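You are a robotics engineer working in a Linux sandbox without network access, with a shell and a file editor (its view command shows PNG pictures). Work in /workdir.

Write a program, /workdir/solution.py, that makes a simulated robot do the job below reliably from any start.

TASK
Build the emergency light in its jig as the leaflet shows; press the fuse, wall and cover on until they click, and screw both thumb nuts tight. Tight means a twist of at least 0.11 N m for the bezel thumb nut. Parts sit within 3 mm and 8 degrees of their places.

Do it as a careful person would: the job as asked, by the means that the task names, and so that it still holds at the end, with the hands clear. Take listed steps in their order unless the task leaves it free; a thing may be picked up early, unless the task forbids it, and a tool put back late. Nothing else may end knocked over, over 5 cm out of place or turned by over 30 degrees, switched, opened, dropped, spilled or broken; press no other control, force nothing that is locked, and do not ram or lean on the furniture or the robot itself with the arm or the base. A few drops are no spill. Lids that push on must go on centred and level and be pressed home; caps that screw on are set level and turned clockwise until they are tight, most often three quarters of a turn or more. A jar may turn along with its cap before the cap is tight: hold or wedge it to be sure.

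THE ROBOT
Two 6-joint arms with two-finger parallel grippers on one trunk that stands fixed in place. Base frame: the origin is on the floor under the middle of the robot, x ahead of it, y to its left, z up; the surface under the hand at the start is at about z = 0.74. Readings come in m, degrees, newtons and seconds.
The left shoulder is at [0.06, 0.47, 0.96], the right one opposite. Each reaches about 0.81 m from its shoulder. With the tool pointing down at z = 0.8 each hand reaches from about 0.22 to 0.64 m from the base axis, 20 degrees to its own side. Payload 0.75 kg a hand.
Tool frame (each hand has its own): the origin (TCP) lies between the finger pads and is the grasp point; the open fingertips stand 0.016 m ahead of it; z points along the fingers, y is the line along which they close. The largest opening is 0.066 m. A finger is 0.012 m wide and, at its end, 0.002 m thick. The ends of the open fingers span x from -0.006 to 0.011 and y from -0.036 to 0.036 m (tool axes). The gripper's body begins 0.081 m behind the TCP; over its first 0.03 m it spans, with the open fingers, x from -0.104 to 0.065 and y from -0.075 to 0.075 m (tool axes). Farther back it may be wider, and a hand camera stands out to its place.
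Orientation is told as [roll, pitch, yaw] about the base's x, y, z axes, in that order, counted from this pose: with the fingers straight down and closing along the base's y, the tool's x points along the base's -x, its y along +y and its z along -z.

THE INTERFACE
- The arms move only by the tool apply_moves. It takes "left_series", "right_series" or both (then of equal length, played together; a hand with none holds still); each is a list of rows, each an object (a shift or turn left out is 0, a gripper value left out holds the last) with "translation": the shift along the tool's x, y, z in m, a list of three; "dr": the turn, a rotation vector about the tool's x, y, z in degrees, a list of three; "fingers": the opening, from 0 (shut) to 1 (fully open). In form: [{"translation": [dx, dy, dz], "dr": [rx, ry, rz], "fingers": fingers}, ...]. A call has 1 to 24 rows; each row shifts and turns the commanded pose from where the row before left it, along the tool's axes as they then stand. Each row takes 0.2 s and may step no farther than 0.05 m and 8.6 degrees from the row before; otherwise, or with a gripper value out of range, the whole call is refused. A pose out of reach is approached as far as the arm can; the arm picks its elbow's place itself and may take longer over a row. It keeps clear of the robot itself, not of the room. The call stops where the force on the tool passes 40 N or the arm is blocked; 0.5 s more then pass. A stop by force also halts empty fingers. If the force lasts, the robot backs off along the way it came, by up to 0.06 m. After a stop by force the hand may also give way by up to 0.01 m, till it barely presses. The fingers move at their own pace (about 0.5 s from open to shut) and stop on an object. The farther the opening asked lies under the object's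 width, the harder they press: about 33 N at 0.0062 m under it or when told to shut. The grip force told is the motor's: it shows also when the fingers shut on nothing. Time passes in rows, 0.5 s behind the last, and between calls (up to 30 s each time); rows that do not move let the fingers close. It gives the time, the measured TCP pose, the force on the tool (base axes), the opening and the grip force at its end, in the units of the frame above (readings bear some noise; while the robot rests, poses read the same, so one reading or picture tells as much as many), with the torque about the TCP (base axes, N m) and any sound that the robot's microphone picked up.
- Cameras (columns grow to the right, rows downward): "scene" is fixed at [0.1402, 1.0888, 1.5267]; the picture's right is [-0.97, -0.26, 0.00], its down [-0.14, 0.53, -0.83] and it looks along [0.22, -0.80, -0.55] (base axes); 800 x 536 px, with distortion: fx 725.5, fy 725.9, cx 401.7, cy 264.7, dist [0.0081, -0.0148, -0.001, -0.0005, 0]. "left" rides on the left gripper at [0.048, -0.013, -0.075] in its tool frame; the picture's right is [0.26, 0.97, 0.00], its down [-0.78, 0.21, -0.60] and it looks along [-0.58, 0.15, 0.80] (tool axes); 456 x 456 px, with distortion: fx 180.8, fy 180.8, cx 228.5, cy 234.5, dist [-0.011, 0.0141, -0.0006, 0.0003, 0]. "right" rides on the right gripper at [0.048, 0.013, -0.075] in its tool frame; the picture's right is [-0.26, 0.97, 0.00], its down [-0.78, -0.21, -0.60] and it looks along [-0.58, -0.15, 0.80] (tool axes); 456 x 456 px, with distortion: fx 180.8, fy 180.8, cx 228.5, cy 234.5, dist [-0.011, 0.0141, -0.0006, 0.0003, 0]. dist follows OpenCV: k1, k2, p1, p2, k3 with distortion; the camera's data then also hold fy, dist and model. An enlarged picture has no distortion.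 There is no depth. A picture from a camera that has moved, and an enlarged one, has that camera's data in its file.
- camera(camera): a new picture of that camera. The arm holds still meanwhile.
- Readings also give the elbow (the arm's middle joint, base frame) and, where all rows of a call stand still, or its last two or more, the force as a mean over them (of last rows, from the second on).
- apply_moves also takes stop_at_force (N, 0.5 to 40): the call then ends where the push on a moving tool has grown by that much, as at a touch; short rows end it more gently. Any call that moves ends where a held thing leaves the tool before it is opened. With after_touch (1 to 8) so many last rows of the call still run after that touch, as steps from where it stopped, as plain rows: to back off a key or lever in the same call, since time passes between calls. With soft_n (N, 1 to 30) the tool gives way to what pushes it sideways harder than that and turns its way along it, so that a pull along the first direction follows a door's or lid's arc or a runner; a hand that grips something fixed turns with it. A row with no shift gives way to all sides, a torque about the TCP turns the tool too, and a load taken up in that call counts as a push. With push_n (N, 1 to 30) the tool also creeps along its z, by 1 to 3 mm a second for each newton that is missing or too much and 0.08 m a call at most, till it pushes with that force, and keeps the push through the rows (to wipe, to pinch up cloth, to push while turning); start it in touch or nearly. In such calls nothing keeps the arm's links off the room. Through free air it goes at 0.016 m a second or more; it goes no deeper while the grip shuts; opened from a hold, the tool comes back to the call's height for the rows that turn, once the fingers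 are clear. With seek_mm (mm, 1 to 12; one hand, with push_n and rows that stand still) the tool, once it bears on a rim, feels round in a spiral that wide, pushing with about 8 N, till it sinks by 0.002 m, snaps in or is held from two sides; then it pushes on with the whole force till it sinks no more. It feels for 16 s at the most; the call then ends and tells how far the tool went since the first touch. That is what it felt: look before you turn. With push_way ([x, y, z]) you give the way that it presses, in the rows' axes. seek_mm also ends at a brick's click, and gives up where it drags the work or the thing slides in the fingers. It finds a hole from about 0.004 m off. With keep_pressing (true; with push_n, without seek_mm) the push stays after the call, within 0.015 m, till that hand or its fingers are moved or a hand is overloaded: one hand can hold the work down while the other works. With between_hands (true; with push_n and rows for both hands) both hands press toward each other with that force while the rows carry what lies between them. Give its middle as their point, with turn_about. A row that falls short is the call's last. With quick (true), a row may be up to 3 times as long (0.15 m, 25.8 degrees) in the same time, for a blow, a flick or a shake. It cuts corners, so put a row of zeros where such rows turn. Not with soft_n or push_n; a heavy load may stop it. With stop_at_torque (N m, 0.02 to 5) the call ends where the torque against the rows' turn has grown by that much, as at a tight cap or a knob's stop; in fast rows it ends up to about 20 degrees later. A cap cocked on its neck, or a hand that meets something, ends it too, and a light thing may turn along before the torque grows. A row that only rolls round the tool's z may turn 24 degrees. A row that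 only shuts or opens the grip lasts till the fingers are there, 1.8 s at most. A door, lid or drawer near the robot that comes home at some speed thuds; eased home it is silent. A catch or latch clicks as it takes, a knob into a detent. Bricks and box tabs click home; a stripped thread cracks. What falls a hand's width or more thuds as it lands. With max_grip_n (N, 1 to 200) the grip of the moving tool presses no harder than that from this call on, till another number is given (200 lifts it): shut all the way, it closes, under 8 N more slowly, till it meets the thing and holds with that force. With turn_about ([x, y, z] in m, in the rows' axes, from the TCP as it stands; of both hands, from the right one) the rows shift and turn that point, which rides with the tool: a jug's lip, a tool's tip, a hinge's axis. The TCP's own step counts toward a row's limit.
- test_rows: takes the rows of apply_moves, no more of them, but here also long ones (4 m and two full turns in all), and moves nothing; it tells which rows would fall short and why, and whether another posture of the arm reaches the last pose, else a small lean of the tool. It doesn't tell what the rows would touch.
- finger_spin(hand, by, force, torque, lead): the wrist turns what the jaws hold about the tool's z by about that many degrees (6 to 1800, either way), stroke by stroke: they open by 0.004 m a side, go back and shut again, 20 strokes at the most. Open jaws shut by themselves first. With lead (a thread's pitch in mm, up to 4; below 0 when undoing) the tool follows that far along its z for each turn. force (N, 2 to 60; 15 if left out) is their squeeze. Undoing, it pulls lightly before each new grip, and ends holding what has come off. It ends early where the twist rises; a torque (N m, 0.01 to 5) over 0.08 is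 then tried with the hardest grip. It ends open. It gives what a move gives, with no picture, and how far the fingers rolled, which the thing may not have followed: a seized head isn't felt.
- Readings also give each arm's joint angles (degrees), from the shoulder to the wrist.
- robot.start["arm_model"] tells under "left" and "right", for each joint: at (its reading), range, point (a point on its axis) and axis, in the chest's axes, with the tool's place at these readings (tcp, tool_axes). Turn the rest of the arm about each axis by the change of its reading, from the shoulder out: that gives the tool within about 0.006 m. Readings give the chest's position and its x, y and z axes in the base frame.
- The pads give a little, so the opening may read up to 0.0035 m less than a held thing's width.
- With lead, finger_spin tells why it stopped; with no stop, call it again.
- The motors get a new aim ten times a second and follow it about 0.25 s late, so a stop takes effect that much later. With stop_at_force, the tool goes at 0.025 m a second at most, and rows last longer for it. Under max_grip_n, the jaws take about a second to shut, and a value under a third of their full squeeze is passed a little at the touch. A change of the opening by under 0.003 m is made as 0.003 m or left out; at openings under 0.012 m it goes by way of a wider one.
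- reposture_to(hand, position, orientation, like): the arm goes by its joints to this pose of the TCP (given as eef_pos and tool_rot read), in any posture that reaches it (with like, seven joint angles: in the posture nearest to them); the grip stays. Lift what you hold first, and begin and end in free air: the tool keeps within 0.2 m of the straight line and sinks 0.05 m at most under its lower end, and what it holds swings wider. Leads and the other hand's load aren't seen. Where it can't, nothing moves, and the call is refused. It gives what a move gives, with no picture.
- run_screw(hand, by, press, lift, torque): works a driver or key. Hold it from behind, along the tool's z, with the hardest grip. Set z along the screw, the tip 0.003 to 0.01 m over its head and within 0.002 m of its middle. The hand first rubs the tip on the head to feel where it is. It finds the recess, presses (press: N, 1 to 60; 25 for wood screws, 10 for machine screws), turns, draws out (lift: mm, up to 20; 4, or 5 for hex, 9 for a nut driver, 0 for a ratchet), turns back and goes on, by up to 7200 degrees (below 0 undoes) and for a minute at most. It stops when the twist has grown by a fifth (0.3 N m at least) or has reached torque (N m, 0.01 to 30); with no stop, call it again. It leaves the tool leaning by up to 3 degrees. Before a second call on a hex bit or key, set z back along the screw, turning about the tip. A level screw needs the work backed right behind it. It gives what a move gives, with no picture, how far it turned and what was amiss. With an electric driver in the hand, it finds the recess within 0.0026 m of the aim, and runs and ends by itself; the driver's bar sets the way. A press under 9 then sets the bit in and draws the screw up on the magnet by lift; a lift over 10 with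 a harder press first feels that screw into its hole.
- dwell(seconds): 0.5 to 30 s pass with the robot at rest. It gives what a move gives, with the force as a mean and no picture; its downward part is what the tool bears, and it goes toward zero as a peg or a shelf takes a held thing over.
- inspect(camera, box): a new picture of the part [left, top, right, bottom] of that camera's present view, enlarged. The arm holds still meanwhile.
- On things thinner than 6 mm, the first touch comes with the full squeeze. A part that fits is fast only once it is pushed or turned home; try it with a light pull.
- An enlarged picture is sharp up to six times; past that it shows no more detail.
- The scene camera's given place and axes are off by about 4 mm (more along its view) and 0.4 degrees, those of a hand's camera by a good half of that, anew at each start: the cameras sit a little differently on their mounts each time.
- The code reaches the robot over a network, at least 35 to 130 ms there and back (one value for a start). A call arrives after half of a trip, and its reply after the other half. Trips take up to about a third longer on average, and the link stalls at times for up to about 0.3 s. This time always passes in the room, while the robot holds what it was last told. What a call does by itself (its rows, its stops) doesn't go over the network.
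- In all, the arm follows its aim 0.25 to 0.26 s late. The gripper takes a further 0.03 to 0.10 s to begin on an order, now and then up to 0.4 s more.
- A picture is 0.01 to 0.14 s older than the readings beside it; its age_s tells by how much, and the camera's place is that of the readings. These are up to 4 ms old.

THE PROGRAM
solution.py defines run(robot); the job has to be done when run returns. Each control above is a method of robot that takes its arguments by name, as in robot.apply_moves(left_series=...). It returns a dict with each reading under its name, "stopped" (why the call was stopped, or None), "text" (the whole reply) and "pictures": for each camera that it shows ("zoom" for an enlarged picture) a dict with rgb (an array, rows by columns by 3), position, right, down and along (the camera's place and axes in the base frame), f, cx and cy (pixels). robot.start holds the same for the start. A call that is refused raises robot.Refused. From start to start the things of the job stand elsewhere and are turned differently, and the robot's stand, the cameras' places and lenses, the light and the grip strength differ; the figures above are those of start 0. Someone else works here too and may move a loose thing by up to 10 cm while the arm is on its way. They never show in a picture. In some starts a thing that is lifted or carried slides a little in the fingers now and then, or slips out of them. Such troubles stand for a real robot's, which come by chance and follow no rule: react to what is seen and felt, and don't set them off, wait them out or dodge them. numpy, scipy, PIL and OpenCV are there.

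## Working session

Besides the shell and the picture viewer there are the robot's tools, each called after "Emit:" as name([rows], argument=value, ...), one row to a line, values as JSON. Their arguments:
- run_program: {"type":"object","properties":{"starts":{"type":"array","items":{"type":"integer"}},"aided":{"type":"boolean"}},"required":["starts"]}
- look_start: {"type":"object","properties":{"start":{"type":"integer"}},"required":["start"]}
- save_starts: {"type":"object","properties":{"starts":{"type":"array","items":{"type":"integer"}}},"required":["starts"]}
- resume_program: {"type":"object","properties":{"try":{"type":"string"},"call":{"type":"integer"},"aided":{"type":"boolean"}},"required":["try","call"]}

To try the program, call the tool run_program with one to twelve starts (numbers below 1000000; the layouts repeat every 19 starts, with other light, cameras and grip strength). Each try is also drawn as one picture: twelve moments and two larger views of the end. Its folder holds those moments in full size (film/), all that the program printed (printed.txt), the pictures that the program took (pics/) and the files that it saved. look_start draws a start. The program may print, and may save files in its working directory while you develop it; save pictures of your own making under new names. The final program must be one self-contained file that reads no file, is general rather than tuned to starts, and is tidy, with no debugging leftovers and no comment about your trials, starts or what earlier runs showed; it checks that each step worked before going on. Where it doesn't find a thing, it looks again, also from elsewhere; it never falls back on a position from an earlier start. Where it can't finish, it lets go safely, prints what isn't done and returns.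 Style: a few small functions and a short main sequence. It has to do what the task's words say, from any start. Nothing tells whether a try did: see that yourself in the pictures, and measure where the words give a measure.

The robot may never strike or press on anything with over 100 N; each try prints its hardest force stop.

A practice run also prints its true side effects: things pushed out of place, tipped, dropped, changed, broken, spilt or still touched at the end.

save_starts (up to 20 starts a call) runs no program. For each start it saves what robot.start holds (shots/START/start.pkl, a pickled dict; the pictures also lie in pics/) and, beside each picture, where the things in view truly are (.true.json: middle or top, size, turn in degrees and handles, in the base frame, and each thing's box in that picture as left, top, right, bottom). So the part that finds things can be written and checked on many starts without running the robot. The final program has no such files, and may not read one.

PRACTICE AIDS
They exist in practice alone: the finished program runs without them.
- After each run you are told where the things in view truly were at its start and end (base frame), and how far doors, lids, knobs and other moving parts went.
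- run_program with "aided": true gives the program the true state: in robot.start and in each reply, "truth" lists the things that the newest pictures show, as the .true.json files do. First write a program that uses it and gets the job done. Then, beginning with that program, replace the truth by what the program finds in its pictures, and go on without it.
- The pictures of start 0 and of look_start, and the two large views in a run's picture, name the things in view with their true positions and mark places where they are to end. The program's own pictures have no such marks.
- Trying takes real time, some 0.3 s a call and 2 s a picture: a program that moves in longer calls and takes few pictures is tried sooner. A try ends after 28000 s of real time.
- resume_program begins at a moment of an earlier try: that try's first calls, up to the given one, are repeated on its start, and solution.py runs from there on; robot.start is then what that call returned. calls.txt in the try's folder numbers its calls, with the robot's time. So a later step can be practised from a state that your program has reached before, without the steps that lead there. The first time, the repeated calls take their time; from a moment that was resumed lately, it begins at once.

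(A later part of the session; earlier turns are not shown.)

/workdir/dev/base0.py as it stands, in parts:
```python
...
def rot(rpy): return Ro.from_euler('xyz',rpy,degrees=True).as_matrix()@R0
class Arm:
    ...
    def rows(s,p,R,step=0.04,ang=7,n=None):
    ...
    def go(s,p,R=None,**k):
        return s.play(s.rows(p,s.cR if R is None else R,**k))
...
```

```bash
cd /workdir; cut -c1-400 runs/003*/printed.txt; ls runs/003*/pics
```

```text
/workdir/runs/003_start11 2 ['.link', 'solution.py', 'printed.txt', 'pics'] True
clock: 0.8
left_eef_pos: [0.3162, 0.1592, 1.0718]
left_tool_rot: [0.8, 0.5, -0.1]
left_ft_force: [1.1, -0.5, 0.2]
left_mean force: [0.53, -0.3, 0.2]
left_moment: [-0.1, 0.04, -0.05]
left_finger_gap: 0.0661
left_grip_force: 0.1
left_joint angles: [50.6, 9.2, 0.0, 76.0, -0.1, 95.7, 50.3]
left_elbow: [0.1278, 0.3872, 1.247]
right_eef_pos: [0.3265, -0.1333, 1.0372]
right_tool_rot: [-0.7, 0.5, 0.3]
right_ft_force: [-1.8, -2.9, -1.4]
right_mean force: [-1.21, -1.72, -1.45]
right_moment: [0.12, -0.12, -0.01]
right_finger_gap: 0.0661
right_grip_force: 0.1
right_joint angles: [51.6, 14.4, 0.0, 75.3, 0.0, 91.1, 51.3]
right_elbow: [0.1421, -0.3659, 1.2359]
left joints allow a turn about the tool's z of: [220.0, -120.0]
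chest position: [-0.0001, 0.0001, 0.9599]
chest axes: [[1.0, 0.0, 0.0], [0.0, 1.0, 0.0], [0.0, 0.0, 1.0]]
['stopped', 'text', 'clock', 'left_eef_pos', 'left_tool_rot', 'left_ft_force', 'left_mean force', 'left_moment', 'left_finger_gap', 'left_grip_force', 'left_joint angles', 'left_elbow', 'right_eef_pos', 'right_tool_rot', 'right_ft_force', 'right_mean force', 'right_moment', 'right_finger_gap', 'right_grip_force', 'right_joint angles', 'right_elbow', "left joints allow a turn about the tool's z of"
zero 0.8 cmd [ 316.   159.  1071.8] err [0.2 0.2 0. ] [ 0.1 -0.   0.1] F [1.1, -0.5, 0.2] [50.6, 9.2, 0.0, 76.0, -0.1, 95.7, 50.3] None
zero 1.5 cmd [ 316.   159.  1071.8] err [0.2 0.2 0. ] [ 0.1 -0.  -0. ] F [0.2, -0.3, -0.1] [50.6, 9.2, 0.0, 76.0, -0.1, 95.7, 50.3] None
R 3.1 cmd [ 330. -300. 1000.] err [ 0.1  1.8 -1.5] [ 0.   0.4 -0.1] F [7.0, 5.5, 2.3] [32.3, -5.8, 0.0, 108.6, 0.2, 77.7, 32.3] None
go 5.0 cmd [294. 284. 860.] err [ 1.4 -3.8  5.3] [-0.4 -0.6  0.1] F [0.3, -1.3, 3.9] [38.9, 2.0, 0.0, 128.0, 0.0, 49.3, 38.9] None
1.1937172412872314
zero 5.8 cmd [294. 284. 860.] err [ 0.8 -3.5  4.6] [-0.5 -0.6  0.1] F [0.3, -1.8, 4.4] [38.9, 2.0, 0.0, 128.1, 0.0, 49.1, 38.9] None
zero 6.5 cmd [294. 284. 860.] err [ 0.7 -3.4  4.4] [-0.5 -0.6  0.1] F [0.1, -1.0, 4.8] [38.9, 2.0, 0.0, 128.1, 0.0, 49.1, 38.9] None
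zero 7.3 cmd [294. 284. 860.] err [ 0.6 -3.3  4.3] [-0.4 -0.6  0.1] F [0.3, -0.3, 4.3] [38.9, 2.0, 0.0, 128.2, 0.0, 49.1, 38.9] None
zero10 9.8 cmd [294. 284. 860.] err [ 0.5 -3.3  4.1] [-0.4 -0.5  0.1] F [-0.5, -1.0, 4.0] [38.9, 2.1, 0.0, 128.2, 0.0, 49.1, 38.9] None
ax0 10.6 cmd [295. 284. 860.] err [-0.6 -3.1  2.9] [-0.3 -0.4 -0. ] F [-2.1, 0.6, 3.4] [38.9, 2.2, 0.0, 128.2, 0.1, 49.1, 38.8] None
ax0 11.4 cmd [296. 284. 860.] err [-0.8 -2.1  3.2] [-0.3 -0.4  0.1] F [-2.0, 2.2, 2.1] [38.6, 2.2, 0.0, 128.2, 0.1, 49.1, 38.6] None
ax0 12.1 cmd [297. 284. 860.] err [-1.7 -1.6  2.5] [-0.3 -0.3 -0. ] F [-4.2, 3.1, 1.9] [38.5, 2.3, 0.0, 128.2, 0.1, 49.1, 38.5] None
ax0 12.9 cmd [298. 284. 860.] err [-2.  -0.6  1.7] [-0.2 -0.2 -0. ] F [-6.2, 4.4, 0.7] [38.3, 2.5, 0.0, 128.2, 0.1, 49.1, 38.2] None
ax0 13.6 cmd [299. 284. 860.] err [-2.2  0.7  1.4] [-0.2 -0.2 -0. ] F [-5.9, 3.7, 1.1] [38.0, 2.6, 0.0, 128.2, 0.1, 49.1, 38.0] None
ax0 14.4 cmd [300. 284. 860.] err [-2.5  0.1  1.1] [-0.1 -0.2 -0. ] F [-6.2, 5.3, -0.3] [38.0, 2.7, 0.0, 128.0, 0.1, 49.1, 38.0] None
ax0 15.1 cmd [301. 284. 860.] err [-2.4  0.3  1.3] [-0.2 -0.2 -0. ] F [-8.0, 3.7, -0.4] [37.9, 2.8, 0.0, 127.9, 0.1, 49.1, 37.8] None
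ax0 15.9 cmd [302. 284. 860.] err [-2.8  0.7  0.5] [-0.1 -0.1 -0. ] F [-6.1, 4.3, 1.6] [37.7, 3.0, 0.0, 127.8, 0.1, 49.1, 37.7] None
ax0 16.6 cmd [300.5 284.  860. ] err [-1.1  0.6  0.6] [-0.1 -0.1 -0. ] F [-4.4, 2.4, 0.2] [37.7, 3.0, 0.0, 127.8, 0.1, 49.1, 37.7] None
ax0 17.4 cmd [299. 284. 860.] err [0.5 0.5 0.7] [-0.1 -0.1  0.1] F [-2.8, 2.2, -0.8] [37.7, 3.0, 0.0, 127.8, 0.1, 49.1, 37.7] None
ax0 18.1 cmd [297.5 284.  860. ] err [1.8 0.2 0.7] [-0.1 -0.1  0.1] F [2.7, -1.5, 0.1] [37.8, 3.0, 0.0, 127.8, 0.1, 49.1, 37.8] None
ax0 18.9 cmd [296. 284. 860.] err [ 2.3 -0.5  0.6] [-0.1 -0.1  0.1] F [7.1, -3.0, -1.9] [38.0, 3.0, 0.0, 127.8, 0.1, 49.1, 38.0] None
ax0 19.6 cmd [294.5 284.  860. ] err [ 1.9 -0.7 -0.2] [-0.   0.1  0.1] F [6.3, -5.4, -2.0] [38.2, 3.0, 0.0, 128.0, 0.1, 49.1, 38.2] None
ax0 20.4 cmd [293. 284. 860.] err [ 2.  -0.1 -1.3] [0.1 0.2 0.1] F [7.4, -4.7, -2.3] [38.4, 3.0, 0.0, 128.3, 0.1, 49.0, 38.3] None
ax0 21.2 cmd [291.5 284.  860. ] err [ 0.7 -0.2 -1.2] [0.1 0.2 0.1] F [8.4, -4.9, -3.0] [38.7, 2.7, 0.0, 128.7, 0.1, 48.9, 38.7] None
ax0 21.9 cmd [290. 284. 860.] err [ 1.9 -0.9 -0.3] [-0.   0.1  0.1] F [7.9, -6.3, -3.1] [38.9, 2.5, 0.0, 128.7, 0.1, 48.9, 38.9] None
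ax1 22.8 cmd [290. 285. 860.] err [ 0.8 -1.2 -0.9] [0.1 0.2 0.1] F [7.0, -5.8, -1.4] [38.9, 2.4, 0.0, 129.0, 0.1, 48.8, 38.9] None
ax1 23.5 cmd [290. 286. 860.] err [ 0.6 -2.1 -1. ] [0.1 0.2 0.1] F [6.2, -6.2, -2.3] [38.9, 2.4, 0.0, 129.0, 0.1, 48.8, 38.9] None
ax1 24.3 cmd [290. 287. 860.] err [ 0.1 -2.2 -1.2] [0.1 0.2 0.1] F [7.4, -6.6, -3.1] [38.8, 2.3, 0.0, 129.2, 0.1, 48.8, 38.7] None
ax1 25.1 cmd [290. 288. 860.] err [-0.3 -2.  -1.5] [0.1 0.3 0.1] F [6.3, -6.3, -3.0] [38.7, 2.2, 0.0, 129.4, 0.1, 48.7, 38.6] None
ax1 25.8 cmd [290. 289. 860.] err [ 0.  -1.4 -1.4] [0.1 0.3 0.1] F [7.3, -6.5, -2.1] [38.4, 2.1, 0.0, 129.5, 0.1, 48.7, 38.3] None
ax1 26.6 cmd [290. 290. 860.] err [-0.1 -2.2 -1.5] [ 0.1  0.3 -0. ] F [7.9, -6.2, -1.9] [38.4, 2.1, 0.0, 129.6, 0.1, 48.6, 38.3] None
ax1 27.3 cmd [290. 291. 860.] err [-0.2 -2.5 -0.6] [0.1 0.2 0.1] F [6.6, -6.1, -3.0] [38.3, 1.8, 0.0, 129.8, 0.1, 48.6, 38.2] None
ax1 28.1 cmd [290. 292. 860.] err [-0.4 -2.4 -0.9] [ 0.1  0.2 -0. ] F [7.7, -5.5, -3.6] [38.1, 1.7, 0.0, 129.9, 0.1, 48.6, 38.0] None
ax1 28.8 cmd [290.  290.5 860. ] err [-0.4 -0.8 -0.9] [ 0.1  0.2 -0. ] F [4.5, -3.8, -2.5] [38.1, 1.7, 0.0, 129.9, 0.1, 48.6, 38.0] None
ax1 29.6 cmd [290. 289. 860.] err [-0.4  0.7 -0.9] [ 0.1  0.2 -0. ] F [3.1, -1.9, -1.8] [38.1, 1.7, 0.0, 129.9, 0.1, 48.6, 38.0] None
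ax1 30.4 cmd [290.  287.5 860. ] err [-1.6  1.  -0.8] [0.1 0.2 0.1] F [0.9, 0.5, -0.6] [38.4, 1.7, 0.0, 129.9, 0.1, 48.6, 38.4] None
ax1 31.1 cmd [290. 286. 860.] err [-1.4  1.9 -0.7] [-0.   0.2  0.1] F [-2.3, 2.1, -0.3] [38.5, 1.7, 0.0, 129.9, 0.1, 48.6, 38.5] None
ax1 31.9 cmd [290.  284.5 860. ] err [-2.5  2.2 -0.7] [-0.   0.1  0.1] F [-4.0, 4.6, 0.4] [38.8, 1.7, 0.0, 129.9, 0.1, 48.6, 38.8] None
ax1 32.6 cmd [290. 283. 860.] err [-2.5  2.1  0.1] [-0.1 -0.   0.1] F [-5.2, 4.0, -0.3] [39.0, 1.7, 0.0, 129.7, 0.1, 48.6, 39.1] None
ax1 33.4 cmd [290.  281.5 860. ] err [-1.1  0.9  1. ] [-0.3 -0.2  0.1] F [-5.8, 5.1, -0.6] [39.3, 1.7, 0.0, 129.4, 0.1, 48.6, 39.3] None
ax1 34.1 cmd [290. 280. 860.] err [-0.6  0.6  1.3] [-0.3 -0.3  0.1] F [-4.5, 6.0, -0.2] [39.5, 1.9, 0.0, 129.0, 0.1, 48.6, 39.5] None
ax2 34.9 cmd [290. 280. 861.] err [-1.   0.9 -0. ] [-0.2 -0.1  0.1] F [-3.4, 5.0, -2.1] [39.5, 2.0, 0.0, 129.0, 0.1, 48.8, 39.5] None
ax2 35.6 cmd [290. 280. 862.] err [-1.4  1.2 -1.1] [0.  0.  0.1] F [-3.4, 3.0, -2.8] [39.5, 2.0, 0.0, 129.0, 0.1, 49.0, 39.5] None
ax2 36.4 cmd [290. 280. 863.] err [-1.2  0.9 -1.1] [-0.   0.1  0.1] F [-3.2, 3.3, -2.9] [39.5, 2.0, 0.0, 128.8, 0.1, 49.3, 39.5] None
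ax2 37.1 cmd [290. 280. 864.] err [-1.4  1.1 -2. ] [0.1 0.2 0.1] F [-3.1, 1.2, -3.8] [39.5, 2.0, 0.0, 128.8, 0.1, 49.4, 39.5] None
ax2 37.9 cmd [290. 280. 865.] err [-1.9  1.7 -2.8] [0.2 0.3 0.1] F [-1.2, 0.8, -5.2] [39.5, 2.0, 0.0, 128.7, 0.1, 49.7, 39.5] None
ax2 38.7 cmd [290. 280. 866.] err [-2.2  2.  -3.5] [0.3 0.5 0.1] F [-0.1, 1.4, -5.6] [39.5, 2.0, 0.0, 128.7, 0.1, 49.9, 39.5] None
ax2 39.4 cmd [290. 280. 867.] err [-2.6  2.1 -4. ] [0.4 0.6 0.1] F [0.3, -0.3, -7.8] [39.5, 1.9, 0.0, 128.6, 0.1, 50.1, 39.5] None
ax2 40.2 cmd [290. 280. 868.] err [-2.4  1.8 -4.5] [0.4 0.6 0.1] F [0.8, 1.0, -7.3] [39.5, 1.9, 0.0, 128.5, 0.1, 50.3, 39.5] None
ax2 40.9 cmd [290.  280.  866.5] err [-2.3  1.7 -2.9] [0.4 0.5 0.1] F [0.2, 1.9, -4.0] [39.5, 1.9, 0.0, 128.5, 0.1, 50.3, 39.5] None
ax2 41.7 cmd [290. 280. 865.] err [-1.5  1.1 -1.1] [0.2 0.3 0.1] F [-0.9, 0.9, -0.3] [39.5, 1.9, 0.0, 128.5, 0.1, 50.0, 39.5] None
ax2 42.4 cmd [290.  280.  863.5] err [-0.5  0.2  0.3] [-0.1 -0.   0.1] F [-1.8, 0.7, 0.6] [39.5, 1.9, 0.0, 128.5, 0.1, 49.7, 39.5] None
ax2 43.2 cmd [290. 280. 862.] err [ 0.3 -0.2  1.8] [-0.2 -0.1  0.2] F [-1.0, 2.3, 1.9] [39.5, 1.9, 0.0, 128.5, 0.1, 49.5, 39.6] None
ax2 43.9 cmd [290.  280.  860.5] err [ 0.8 -0.7  3.2] [-0.3 -0.3  0.2] F [-1.3, 1.4, 3.6] [39.5, 1.9, 0.0, 128.5, 0.1, 49.3, 39.6] None
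ax2 44.7 cmd [290. 280. 859.] err [ 1.8 -1.6  3.7] [-0.5 -0.5  0.2] F [0.1, 0.5, 4.7] [39.5, 2.1, 0.0, 128.5, 0.1, 48.8, 39.6] None
ax2 45.4 cmd [290.  280.  857.5] err [ 2.  -1.9  4.8] [-0.6 -0.6  0.2] F [1.4, -2.1, 4.0] [39.5, 2.1, 0.0, 128.5, 0.1, 48.6, 39.6] None
ax2 46.2 cmd [290. 280. 856.] err [ 2.2 -2.   5.2] [-0.6 -0.6  0.2] F [1.2, -0.7, 4.6] [39.5, 2.3, 0.0, 128.6, 0.1, 48.3, 39.6] None
32.83417057991028
0.8867158889770508 taken ['stopped', 'text', 'taken', 'truth', 'pictures']
0.6137793064117432 2.27 times; it has an f, cx and cy of its own (456, 456, 3) ['light chassis', 'heat sink', 'lamp lens', 'reflector cup', 'led module', 'reflector cup', 'led module', 'lens bezel', 'red battery contact', 'black battery contact', 'changeover relay', 'charger board', 'capacitor', 'switch panel', 'socket panel', 'housing wall']
2.28 times; it has an f, cx and cy of its own (456, 456, 3)
2.27 times; it has an f, cx and cy of its own (456, 456, 3) [{'name': 'light chassis', 'centre': [0.294, 0.284, 0.759], 'size': [0.138, 0.077, 0.03], 'yaw': -85.0, 'tilt': 0, 'foot_top_z': [0.744, 0.774]}, {'name': 'heat sink', 'centre': [0.295, 0.138, 0.754], 'size': [0.084, 0.044, 0.02], 'yaw': -85.0, 'tilt': 0, 'foot_top_z': [0.744, 0.764]}, {'name': 'lamp lens', 'centre': [0.371, 0.144, 0.75],
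000_left.json
000_left.png
000_right.json
000_right.png
000_scene.json
000_scene.png
065_left.json
065_left.png
066_zoom.json
066_zoom.png
067_zoom.json
067_zoom.png
068_zoom.json
068_zoom.png
```

```bash
cd /workdir; cat dev/base0.py > solution.py; cat >> solution.py <<'E'
def proj(c,P):
    d=np.array(P)-c['position'];z=d@c['along']
    return np.array([c['cx']+c['f']*(d@c['right'])/z,c['cy']+c['f']*(d@c['down'])/z]),z
def things(truth):
    T={}
    for t in truth:
        n=t['name']
        while n in T:n+='2'
        T[n]=(np.array(t['centre']),np.array(t['size']),t['yaw'])
    c,_,y=T['capacitor'];ex=np.array([np.cos(np.radians(y)),np.sin(np.radians(y)),0]);ey=np.array([-ex[1],ex[0],0])
    T['fuse']=(c+ex*0.055,np.array([.03,.03,.03]),y)
    b=T['charger board'][0]
    T['nut']=(b+ex*0.055,np.array([.03,.03,.03]),y);T['nut2']=(b+ex*0.11,np.array([.03,.03,.03]),y)
    if 'socket panel' not in T: T['socket panel']=(T['switch panel'][0]+ex*0.071,np.array([.034,.02,.034]),y)
    if 'lamp cover' not in T:
        w=T['housing wall'];T['lamp cover']=(2*w[0]-T['light chassis'][0],np.array([.138,.077,.083]),w[2])
    ch=T['light chassis'][0]
    T['jig']=(np.array([ch[0]+0.11,ch[1]-0.33,0.75]),np.array([.2,.14,.03]),-90)
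    return T
def run(robot):
    L=Arm(robot,'left');Rr=Arm(robot,'right')
    T=things(robot.start['truth'])
    Rr.go([0.3,-0.55,1.08],rot([0,0,-20]))
    L.go([0.4,0.5,1.08],rot([0,0,30]));L.go([0.33,0.75,1.05],rot([0,0,40]))
    c=robot.camera(camera='scene')['pictures']['scene']
    out=[]
    for n,(p,s,y) in T.items():
        u,z=proj(c,p);h=max(45,0.5*np.linalg.norm(s)*c['f']/z*0.95);w=h*800/536
        if not(0<u[0]<800 and 0<u[1]<536): continue
        b=[int(max(0,u[0]-w)),int(max(0,u[1]-h)),int(min(800,u[0]+w)),int(min(536,u[1]+h))]
        r=robot.inspect(camera='scene',box=b)
        out.append((n,p,y,r['pictures']['zoom']))
    pickle.dump(out,open('views.pkl','wb'))
E
```

```text
(no output)
```

Emit:
run_program(starts=[13,7,10,2,17,15], aided=true)

```text
start 13: the program ran to its end; ended at 11 s after 25 calls; force stops 0; side effects: none; picture: runs/004_start13/film.png
truly, at the start (base frame, m): light chassis middle [0.346, 0.25, 0.759], turned -90.0 degrees; heat sink middle [0.336, 0.104, 0.754], turned -90.0 degrees; lamp lens middle [0.412, 0.104, 0.75], turned -90.0 degrees; reflector cup middle [0.49, 0.136, 0.756], turned -90.0 degrees; led module middle [0.637, 0.193, 0.748], turned -87.0 degrees; reflector cup middle [0.333, -0.048, 0.752], turned -91.0 degrees; led module middle [0.578, 0.152, 0.752], turned -107.0 degrees; lens bezel middle [0.545, -0.341, 0.75], turned -96.0 degrees; red battery contact middle [0.401, -0.243, 0.763], turned -96.0 degrees; black battery contact middle [0.333, -0.235, 0.763], turned -96.0 degrees; changeover relay middle [0.333, -0.292, 0.762], turned -96.0 degrees; charger board middle [0.397, -0.3, 0.757], turned -96.0 degrees; capacitor middle [0.327, -0.349, 0.757], turned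 -96.0 degrees; switch panel middle [0.48, -0.272, 0.761], turned -96.0 degrees; socket panel middle [0.469, -0.343, 0.761], turned -96.0 degrees; housing wall middle [0.454, 0.25, 0.772], turned -90.0 degrees
truly, at the end (base frame, m): light chassis middle [0.346, 0.25, 0.759], turned -90.0 degrees; heat sink middle [0.336, 0.104, 0.754], turned -90.0 degrees; lamp lens middle [0.412, 0.104, 0.75], turned -90.0 degrees; reflector cup middle [0.49, 0.136, 0.756], turned -90.0 degrees; led module middle [0.637, 0.193, 0.748], turned -87.0 degrees; reflector cup middle [0.333, -0.048, 0.752], turned -91.0 degrees; led module middle [0.578, 0.152, 0.752], turned -107.0 degrees; lens bezel middle [0.545, -0.341, 0.75], turned -96.0 degrees; red battery contact middle [0.401, -0.243, 0.763], turned -96.0 degrees; black battery contact middle [0.333, -0.235, 0.763], turned -96.0 degrees; changeover relay middle [0.333, -0.292, 0.762], turned -96.0 degrees; charger board middle [0.397, -0.3, 0.757], turned -96.0 degrees; capacitor middle [0.327, -0.349, 0.757], turned -96.0 degrees; switch panel middle [0.48, -0.272, 0.761], turned -96.0 degrees; socket panel middle [0.469, -0.343, 0.761], turned -96.0 degrees; housing wall middle [0.454, 0.25, 0.772], turned -90.0 degrees

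start 7: the program ran to its end; ended at 9 s after 25 calls; force stops 0; side effects: none; picture: runs/004_start7/film.png
truly, at the start (base frame, m): light chassis middle [0.346, 0.3, 0.759], turned -90.0 degrees; heat sink middle [0.383, 0.159, 0.754], turned 120.0 degrees; lamp lens middle [0.331, -0.019, 0.746], turned 66.0 degrees; reflector cup middle [0.49, 0.186, 0.756], turned -90.0 degrees; led module middle [0.638, 0.2, 0.748], turned 111.0 degrees; reflector cup middle [0.593, -0.042, 0.752], turned -124.0 degrees; led module middle [0.546, 0.115, 0.752], turned 22.0 degrees; lens bezel middle [0.54, -0.276, 0.75], turned -84.0 degrees; red battery contact middle [0.378, -0.21, 0.763], turned -84.0 degrees; black battery contact middle [0.311, -0.217, 0.763], turned -84.0 degrees; changeover relay middle [0.323, -0.273, 0.762], turned -84.0 degrees; charger board middle [0.386, -0.267, 0.757], turned -84.0 degrees; capacitor middle [0.329, -0.33, 0.757], turned -84.0 degrees; switch panel middle [0.462, -0.222, 0.761], turned -84.0 degrees; socket panel middle [0.466, -0.294, 0.761], turned -84.0 degrees; housing wall middle [0.454, 0.3, 0.772], turned -90.0 degrees
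truly, at the end (base frame, m): light chassis middle [0.346, 0.3, 0.759], turned -90.0 degrees; heat sink middle [0.383, 0.159, 0.754], turned 120.0 degrees; lamp lens middle [0.331, -0.019, 0.746], turned 66.0 degrees; reflector cup middle [0.49, 0.186, 0.756], turned -90.0 degrees; led module middle [0.638, 0.2, 0.748], turned 111.0 degrees; reflector cup middle [0.593, -0.042, 0.752], turned -124.0 degrees; led module middle [0.546, 0.115, 0.752], turned 22.0 degrees; lens bezel middle [0.54, -0.276, 0.75], turned -84.0 degrees; red battery contact middle [0.378, -0.21, 0.763], turned -84.0 degrees; black battery contact middle [0.311, -0.217, 0.763], turned -84.0 degrees; changeover relay middle [0.323, -0.273, 0.762], turned -84.0 degrees; charger board middle [0.386, -0.267, 0.757], turned -84.0 degrees; capacitor middle [0.329, -0.33, 0.757], turned -84.0 degrees; switch panel middle [0.462, -0.222, 0.761], turned -84.0 degrees; socket panel middle [0.466, -0.294, 0.761], turned -84.0 degrees; housing wall middle [0.454, 0.3, 0.772], turned -90.0 degrees

start 10: the program ran to its end; ended at 9 s after 25 calls; force stops 0; side effects: none; picture: runs/004_start10/film.png
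truly, at the start (base frame, m): light chassis middle [0.296, 0.35, 0.759], turned -90.0 degrees; heat sink middle [0.303, 0.207, 0.754], turned -18.0 degrees; lamp lens middle [0.289, 0.094, 0.746], turned -108.0 degrees; reflector cup middle [0.44, 0.236, 0.756], turned -90.0 degrees; led module middle [0.584, 0.302, 0.748], turned -7.0 degrees; reflector cup middle [0.519, 0.025, 0.752], turned 177.0 degrees; led module middle [0.516, 0.172, 0.752], turned -90.0 degrees; lens bezel middle [0.509, -0.273, 0.75], turned 113.0 degrees; red battery contact middle [0.36, -0.144, 0.763], turned -91.0 degrees; black battery contact middle [0.292, -0.143, 0.763], turned -91.0 degrees; changeover relay middle [0.298, -0.2, 0.762], turned -91.0 degrees; charger board middle [0.362, -0.201, 0.757], turned -91.0 degrees; capacitor middle [0.297, -0.257, 0.757], turned -91.0 degrees; switch panel middle [0.442, -0.165, 0.761], turned -91.0 degrees; socket panel middle [0.438, -0.237, 0.761], turned -91.0 degrees; housing wall middle [0.404, 0.35, 0.772], turned -90.0 degrees
truly, at the end (base frame, m): light chassis middle [0.296, 0.35, 0.759], turned -90.0 degrees; heat sink middle [0.303, 0.207, 0.754], turned -18.0 degrees; lamp lens middle [0.289, 0.094, 0.746], turned -108.0 degrees; reflector cup middle [0.44, 0.236, 0.756], turned -90.0 degrees; led module middle [0.584, 0.302, 0.748], turned -7.0 degrees; reflector cup middle [0.519, 0.025, 0.752], turned 177.0 degrees; led module middle [0.516, 0.172, 0.752], turned -90.0 degrees; lens bezel middle [0.509, -0.273, 0.75], turned 113.0 degrees; red battery contact middle [0.36, -0.144, 0.763], turned -91.0 degrees; black battery contact middle [0.292, -0.143, 0.763], turned -91.0 degrees; changeover relay middle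 [0.298, -0.2, 0.762], turned -91.0 degrees; charger board middle [0.362, -0.201, 0.757], turned -91.0 degrees; capacitor middle [0.297, -0.257, 0.757], turned -91.0 degrees; switch panel middle [0.442, -0.165, 0.761], turned -91.0 degrees; socket panel middle [0.438, -0.237, 0.761], turned -91.0 degrees; housing wall middle [0.404, 0.35, 0.772], turned -90.0 degrees

start 2: the program ran to its end; ended at 9 s after 25 calls; force stops 0; side effects: none; picture: runs/004_start2/film.png
truly, at the start (base frame, m): light chassis middle [0.296, 0.3, 0.759], turned -90.0 degrees; heat sink middle [0.286, 0.154, 0.754], turned -90.0 degrees; lamp lens middle [0.362, 0.154, 0.75], turned -90.0 degrees; reflector cup middle [0.44, 0.186, 0.756], turned -90.0 degrees; led module middle [0.592, 0.258, 0.748], turned -44.0 degrees; reflector cup middle [0.296, 0.049, 0.752], turned -41.0 degrees; led module middle [0.519, 0.201, 0.752], turned 152.0 degrees; lens bezel middle [0.498, -0.353, 0.75], turned 8.0 degrees; red battery contact middle [0.357, -0.196, 0.763], turned -90.0 degrees; black battery contact middle [0.289, -0.196, 0.763], turned -90.0 degrees; changeover relay middle [0.296, -0.253, 0.762], turned -90.0 degrees; charger board middle [0.36, -0.253, 0.757], turned -90.0 degrees; capacitor middle [0.296, -0.31, 0.757], turned -90.0 degrees; switch panel middle [0.44, -0.216, 0.761], turned -90.0 degrees; socket panel middle [0.437, -0.288, 0.761], turned -90.0 degrees; housing wall middle [0.404, 0.3, 0.772], turned -90.0 degrees
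truly, at the end (base frame, m): light chassis middle [0.296, 0.3, 0.759], turned -90.0 degrees; heat sink middle [0.286, 0.154, 0.754], turned -90.0 degrees; lamp lens middle [0.362, 0.154, 0.75], turned -90.0 degrees; reflector cup middle [0.44, 0.186, 0.756], turned -90.0 degrees; led module middle [0.592, 0.258, 0.748], turned -44.0 degrees; reflector cup middle [0.296, 0.049, 0.752], turned -41.0 degrees; led module middle [0.519, 0.201, 0.752], turned 152.0 degrees; lens bezel middle [0.498, -0.353, 0.75], turned 8.0 degrees; red battery contact middle [0.357, -0.196, 0.763], turned -90.0 degrees; black battery contact middle [0.289, -0.196, 0.763], turned -90.0 degrees; changeover relay middle [0.296, -0.253, 0.762], turned -90.0 degrees; charger board middle [0.36, -0.253, 0.757], turned -90.0 degrees; capacitor middle [0.296, -0.31, 0.757], turned -90.0 degrees; switch panel middle [0.44, -0.216, 0.761], turned -90.0 degrees; socket panel middle [0.437, -0.288, 0.761], turned -90.0 degrees; housing wall middle [0.404, 0.3, 0.772], turned -90.0 degrees

start 17: the program ran to its end; ended at 10 s after 25 calls; force stops 0; side effects: none; picture: runs/004_start17/film.png
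truly, at the start (base frame, m): light chassis middle [0.331, 0.366, 0.759], turned -94.0 degrees; heat sink middle [0.334, 0.045, 0.75], turned 13.0 degrees; lamp lens middle [0.387, 0.216, 0.75], turned -94.0 degrees; reflector cup middle [0.467, 0.243, 0.756], turned -94.0 degrees; led module middle [0.535, 0.231, 0.752], turned -127.0 degrees; reflector cup middle [0.484, 0.17, 0.756], turned -7.0 degrees; led module middle [0.698, 0.258, 0.748], turned -35.0 degrees; lens bezel middle [0.545, -0.241, 0.75], turned -92.0 degrees; red battery contact middle [0.394, -0.153, 0.763], turned -92.0 degrees; black battery contact middle [0.326, -0.151, 0.763], turned -92.0 degrees; changeover relay middle [0.33, -0.208, 0.762], turned -92.0 degrees; charger board middle [0.394, -0.21, 0.757], turned -92.0 degrees; capacitor middle [0.328, -0.265, 0.757], turned -92.0 degrees; switch panel middle [0.475, -0.176, 0.761], turned -92.0 degrees; socket panel middle [0.47, -0.248, 0.761], turned -92.0 degrees; housing wall middle [0.439, 0.359, 0.772], turned -94.0 degrees
truly, at the end (base frame, m): light chassis middle [0.331, 0.366, 0.759], turned -94.0 degrees; heat sink middle [0.334, 0.045, 0.75], turned 13.0 degrees; lamp lens middle [0.387, 0.216, 0.75], turned -94.0 degrees; reflector cup middle [0.467, 0.243, 0.756], turned -94.0 degrees; led module middle [0.535, 0.231, 0.752], turned -127.0 degrees; reflector cup middle [0.484, 0.17, 0.756], turned -7.0 degrees; led module middle [0.698, 0.258, 0.748], turned -35.0 degrees; lens bezel middle [0.545, -0.241, 0.75], turned -92.0 degrees; red battery contact middle [0.394, -0.153, 0.763], turned -92.0 degrees; black battery contact middle [0.326, -0.151, 0.763], turned -92.0 degrees; changeover relay middle [0.33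, -0.208, 0.762], turned -92.0 degrees; charger board middle [0.394, -0.21, 0.757], turned -92.0 degrees; capacitor middle [0.328, -0.265, 0.757], turned -92.0 degrees; switch panel middle [0.475, -0.176, 0.761], turned -92.0 degrees; socket panel middle [0.47, -0.248, 0.761], turned -92.0 degrees; housing wall middle [0.439, 0.359, 0.772], turned -94.0 degrees

start 15: the program ran to its end; ended at 9 s after 25 calls; force stops 0; side effects: none; picture: runs/004_start15/film.png
truly, at the start (base frame, m): light chassis middle [0.396, 0.2, 0.759], turned -90.0 degrees; heat sink middle [0.448, 0.054, 0.754], turned 46.0 degrees; lamp lens middle [0.399, -0.059, 0.746], turned 177.0 degrees; reflector cup middle [0.54, 0.086, 0.756], turned -90.0 degrees; led module middle [0.622, 0.072, 0.752], turned 25.0 degrees; reflector cup middle [0.63, -0.149, 0.752], turned -74.0 degrees; led module middle [0.6, 0.01, 0.752], turned -122.0 degrees; lens bezel middle [0.605, -0.371, 0.75], turned -85.0 degrees; red battery contact middle [0.444, -0.302, 0.763], turned -85.0 degrees; black battery contact middle [0.377, -0.308, 0.763], turned -85.0 degrees; changeover relay middle [0.388, -0.364, 0.762], turned -85.0 degrees; charger board middle [0.452, -0.359, 0.757], turned -85.0 degrees; capacitor middle [0.393, -0.421, 0.757], turned -85.0 degrees; switch panel middle [0.528, -0.315, 0.761], turned -85.0 degrees; socket panel middle [0.531, -0.387, 0.761], turned -85.0 degrees; housing wall middle [0.504, 0.2, 0.772], turned -90.0 degrees
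truly, at the end (base frame, m): light chassis middle [0.396, 0.2, 0.759], turned -90.0 degrees; heat sink middle [0.448, 0.054, 0.754], turned 46.0 degrees; lamp lens middle [0.399, -0.059, 0.746], turned 177.0 degrees; reflector cup middle [0.54, 0.086, 0.756], turned -90.0 degrees; led module middle [0.622, 0.072, 0.752], turned 25.0 degrees; reflector cup middle [0.63, -0.149, 0.752], turned -74.0 degrees; led module middle [0.6, 0.01, 0.752], turned -122.0 degrees; lens bezel middle [0.605, -0.371, 0.75], turned -85.0 degrees; red battery contact middle [0.444, -0.302, 0.763], turned -85.0 degrees; black battery contact middle [0.377, -0.308, 0.763], turned -85.0 degrees; changeover relay middle [0.388, -0.364, 0.762], turned -85.0 degrees; charger board middle [0.452, -0.359, 0.757], turned -85.0 degrees; capacitor middle [0.393, -0.421, 0.757], turned -85.0 degrees; switch panel middle [0.528, -0.315, 0.761], turned -85.0 degrees; socket panel middle [0.531, -0.387, 0.761], turned -85.0 degrees; housing wall middle [0.504, 0.2, 0.772], turned -90.0 degrees
```

```bash
cd /workdir; ls runs; df -h /workdir | tail -1
```

```text
002_start11
003_start11
004_start10
004_start13
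004_start15
004_start17
004_start2
004_start7
/dev/vda        252G  1.7G   80G   3% /
```

```bash
cd /workdir; cat > dev/partviews.py <<'E'
import pickle,glob,sys,numpy as np
from PIL import Image
def load():
    V={}
    for d in sorted(glob.glob('/workdir/runs/004_*')):
        for n,p,y,c in pickle.load(open(d+'/views.pkl','rb')): V.setdefault(n,[]).append((d.split('start')[1],p,y,c))
    return V
if __name__=='__main__':
    V=load();names=sys.argv[1].split(',');sz=int(sys.argv[2]);rows=[]
    for n in names:
        row=[]
        for s,p,y,c in V[n]:
            d=p-c['position'];z=d@c['along'];u=[c['cx']+c['f']*(d@c['right'])/z,c['cy']+c['f']*(d@c['down'])/z]
            h=float(sys.argv[3])/1000*c['f']/z/2
            im=Image.fromarray(c['rgb']).crop((int(u[0]-h),int(u[1]-h),int(u[0]+h),int(u[1]+h))).resize((sz,sz),Image.BICUBIC)
            row.append((255*(np.array(im)/255.)**0.7).astype(np.uint8))
        while len(row)<6: row.append(np.zeros((sz,sz,3),np.uint8))
        if sz>300: rows+= [np.hstack(row[:3]),np.hstack(row[3:])]
        else: rows.append(np.hstack(row))
    Image.fromarray(np.vstack(rows)).save('/tmp/a.png')
E
python3 dev/partviews.py "red battery contact,black battery contact,changeover relay,charger board,capacitor,fuse" 260 65
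```

```text
(no output)
```

View /tmp/a.png

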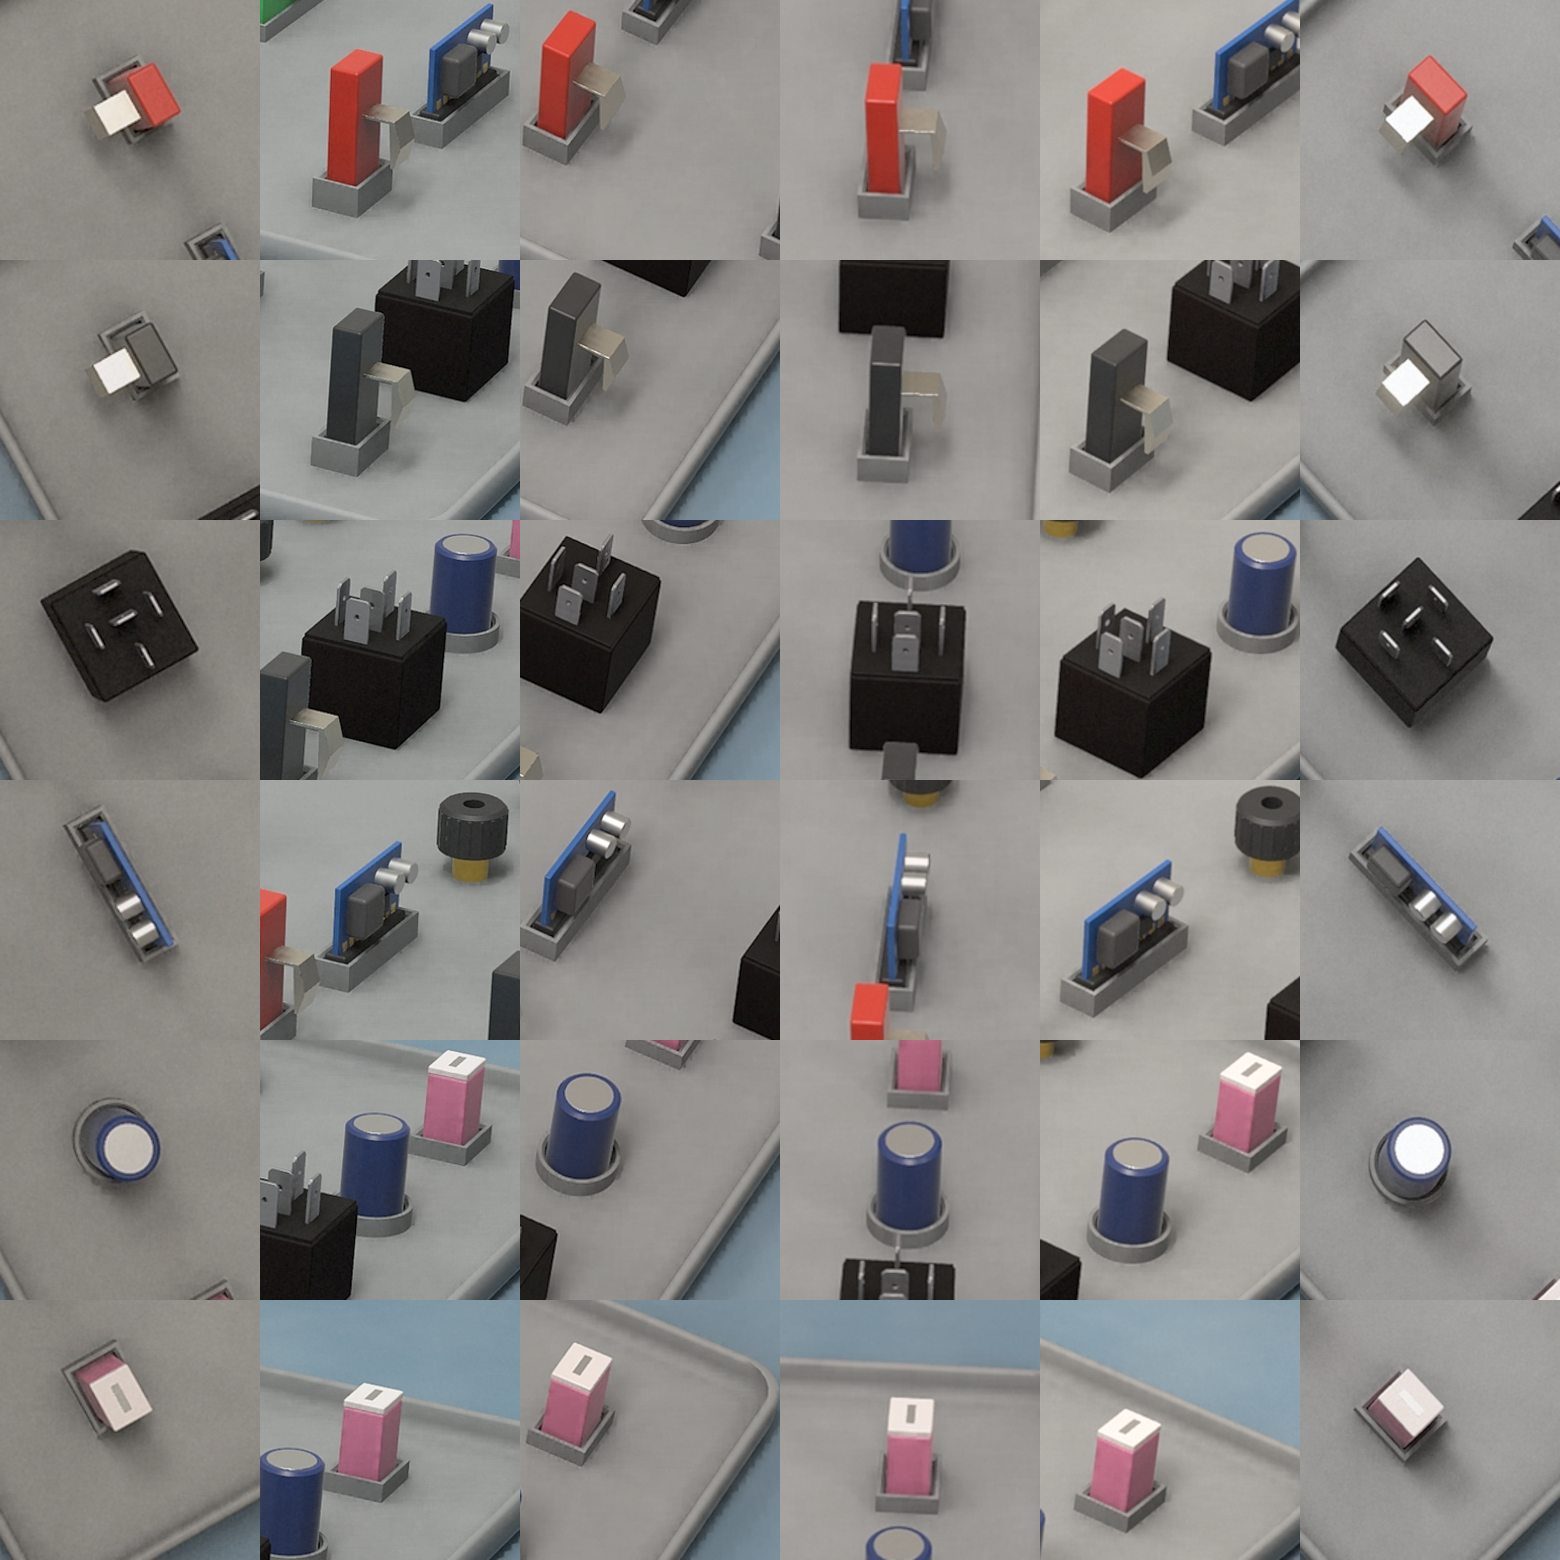

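```bash
cd /workdir; python3 dev/partviews.py "switch panel,socket panel,nut,led module2,reflector cup" 260 65; cp /tmp/a.png /tmp/b.png;  python3 dev/partviews.py "light chassis" 520 160
```

```text
(no output)
```

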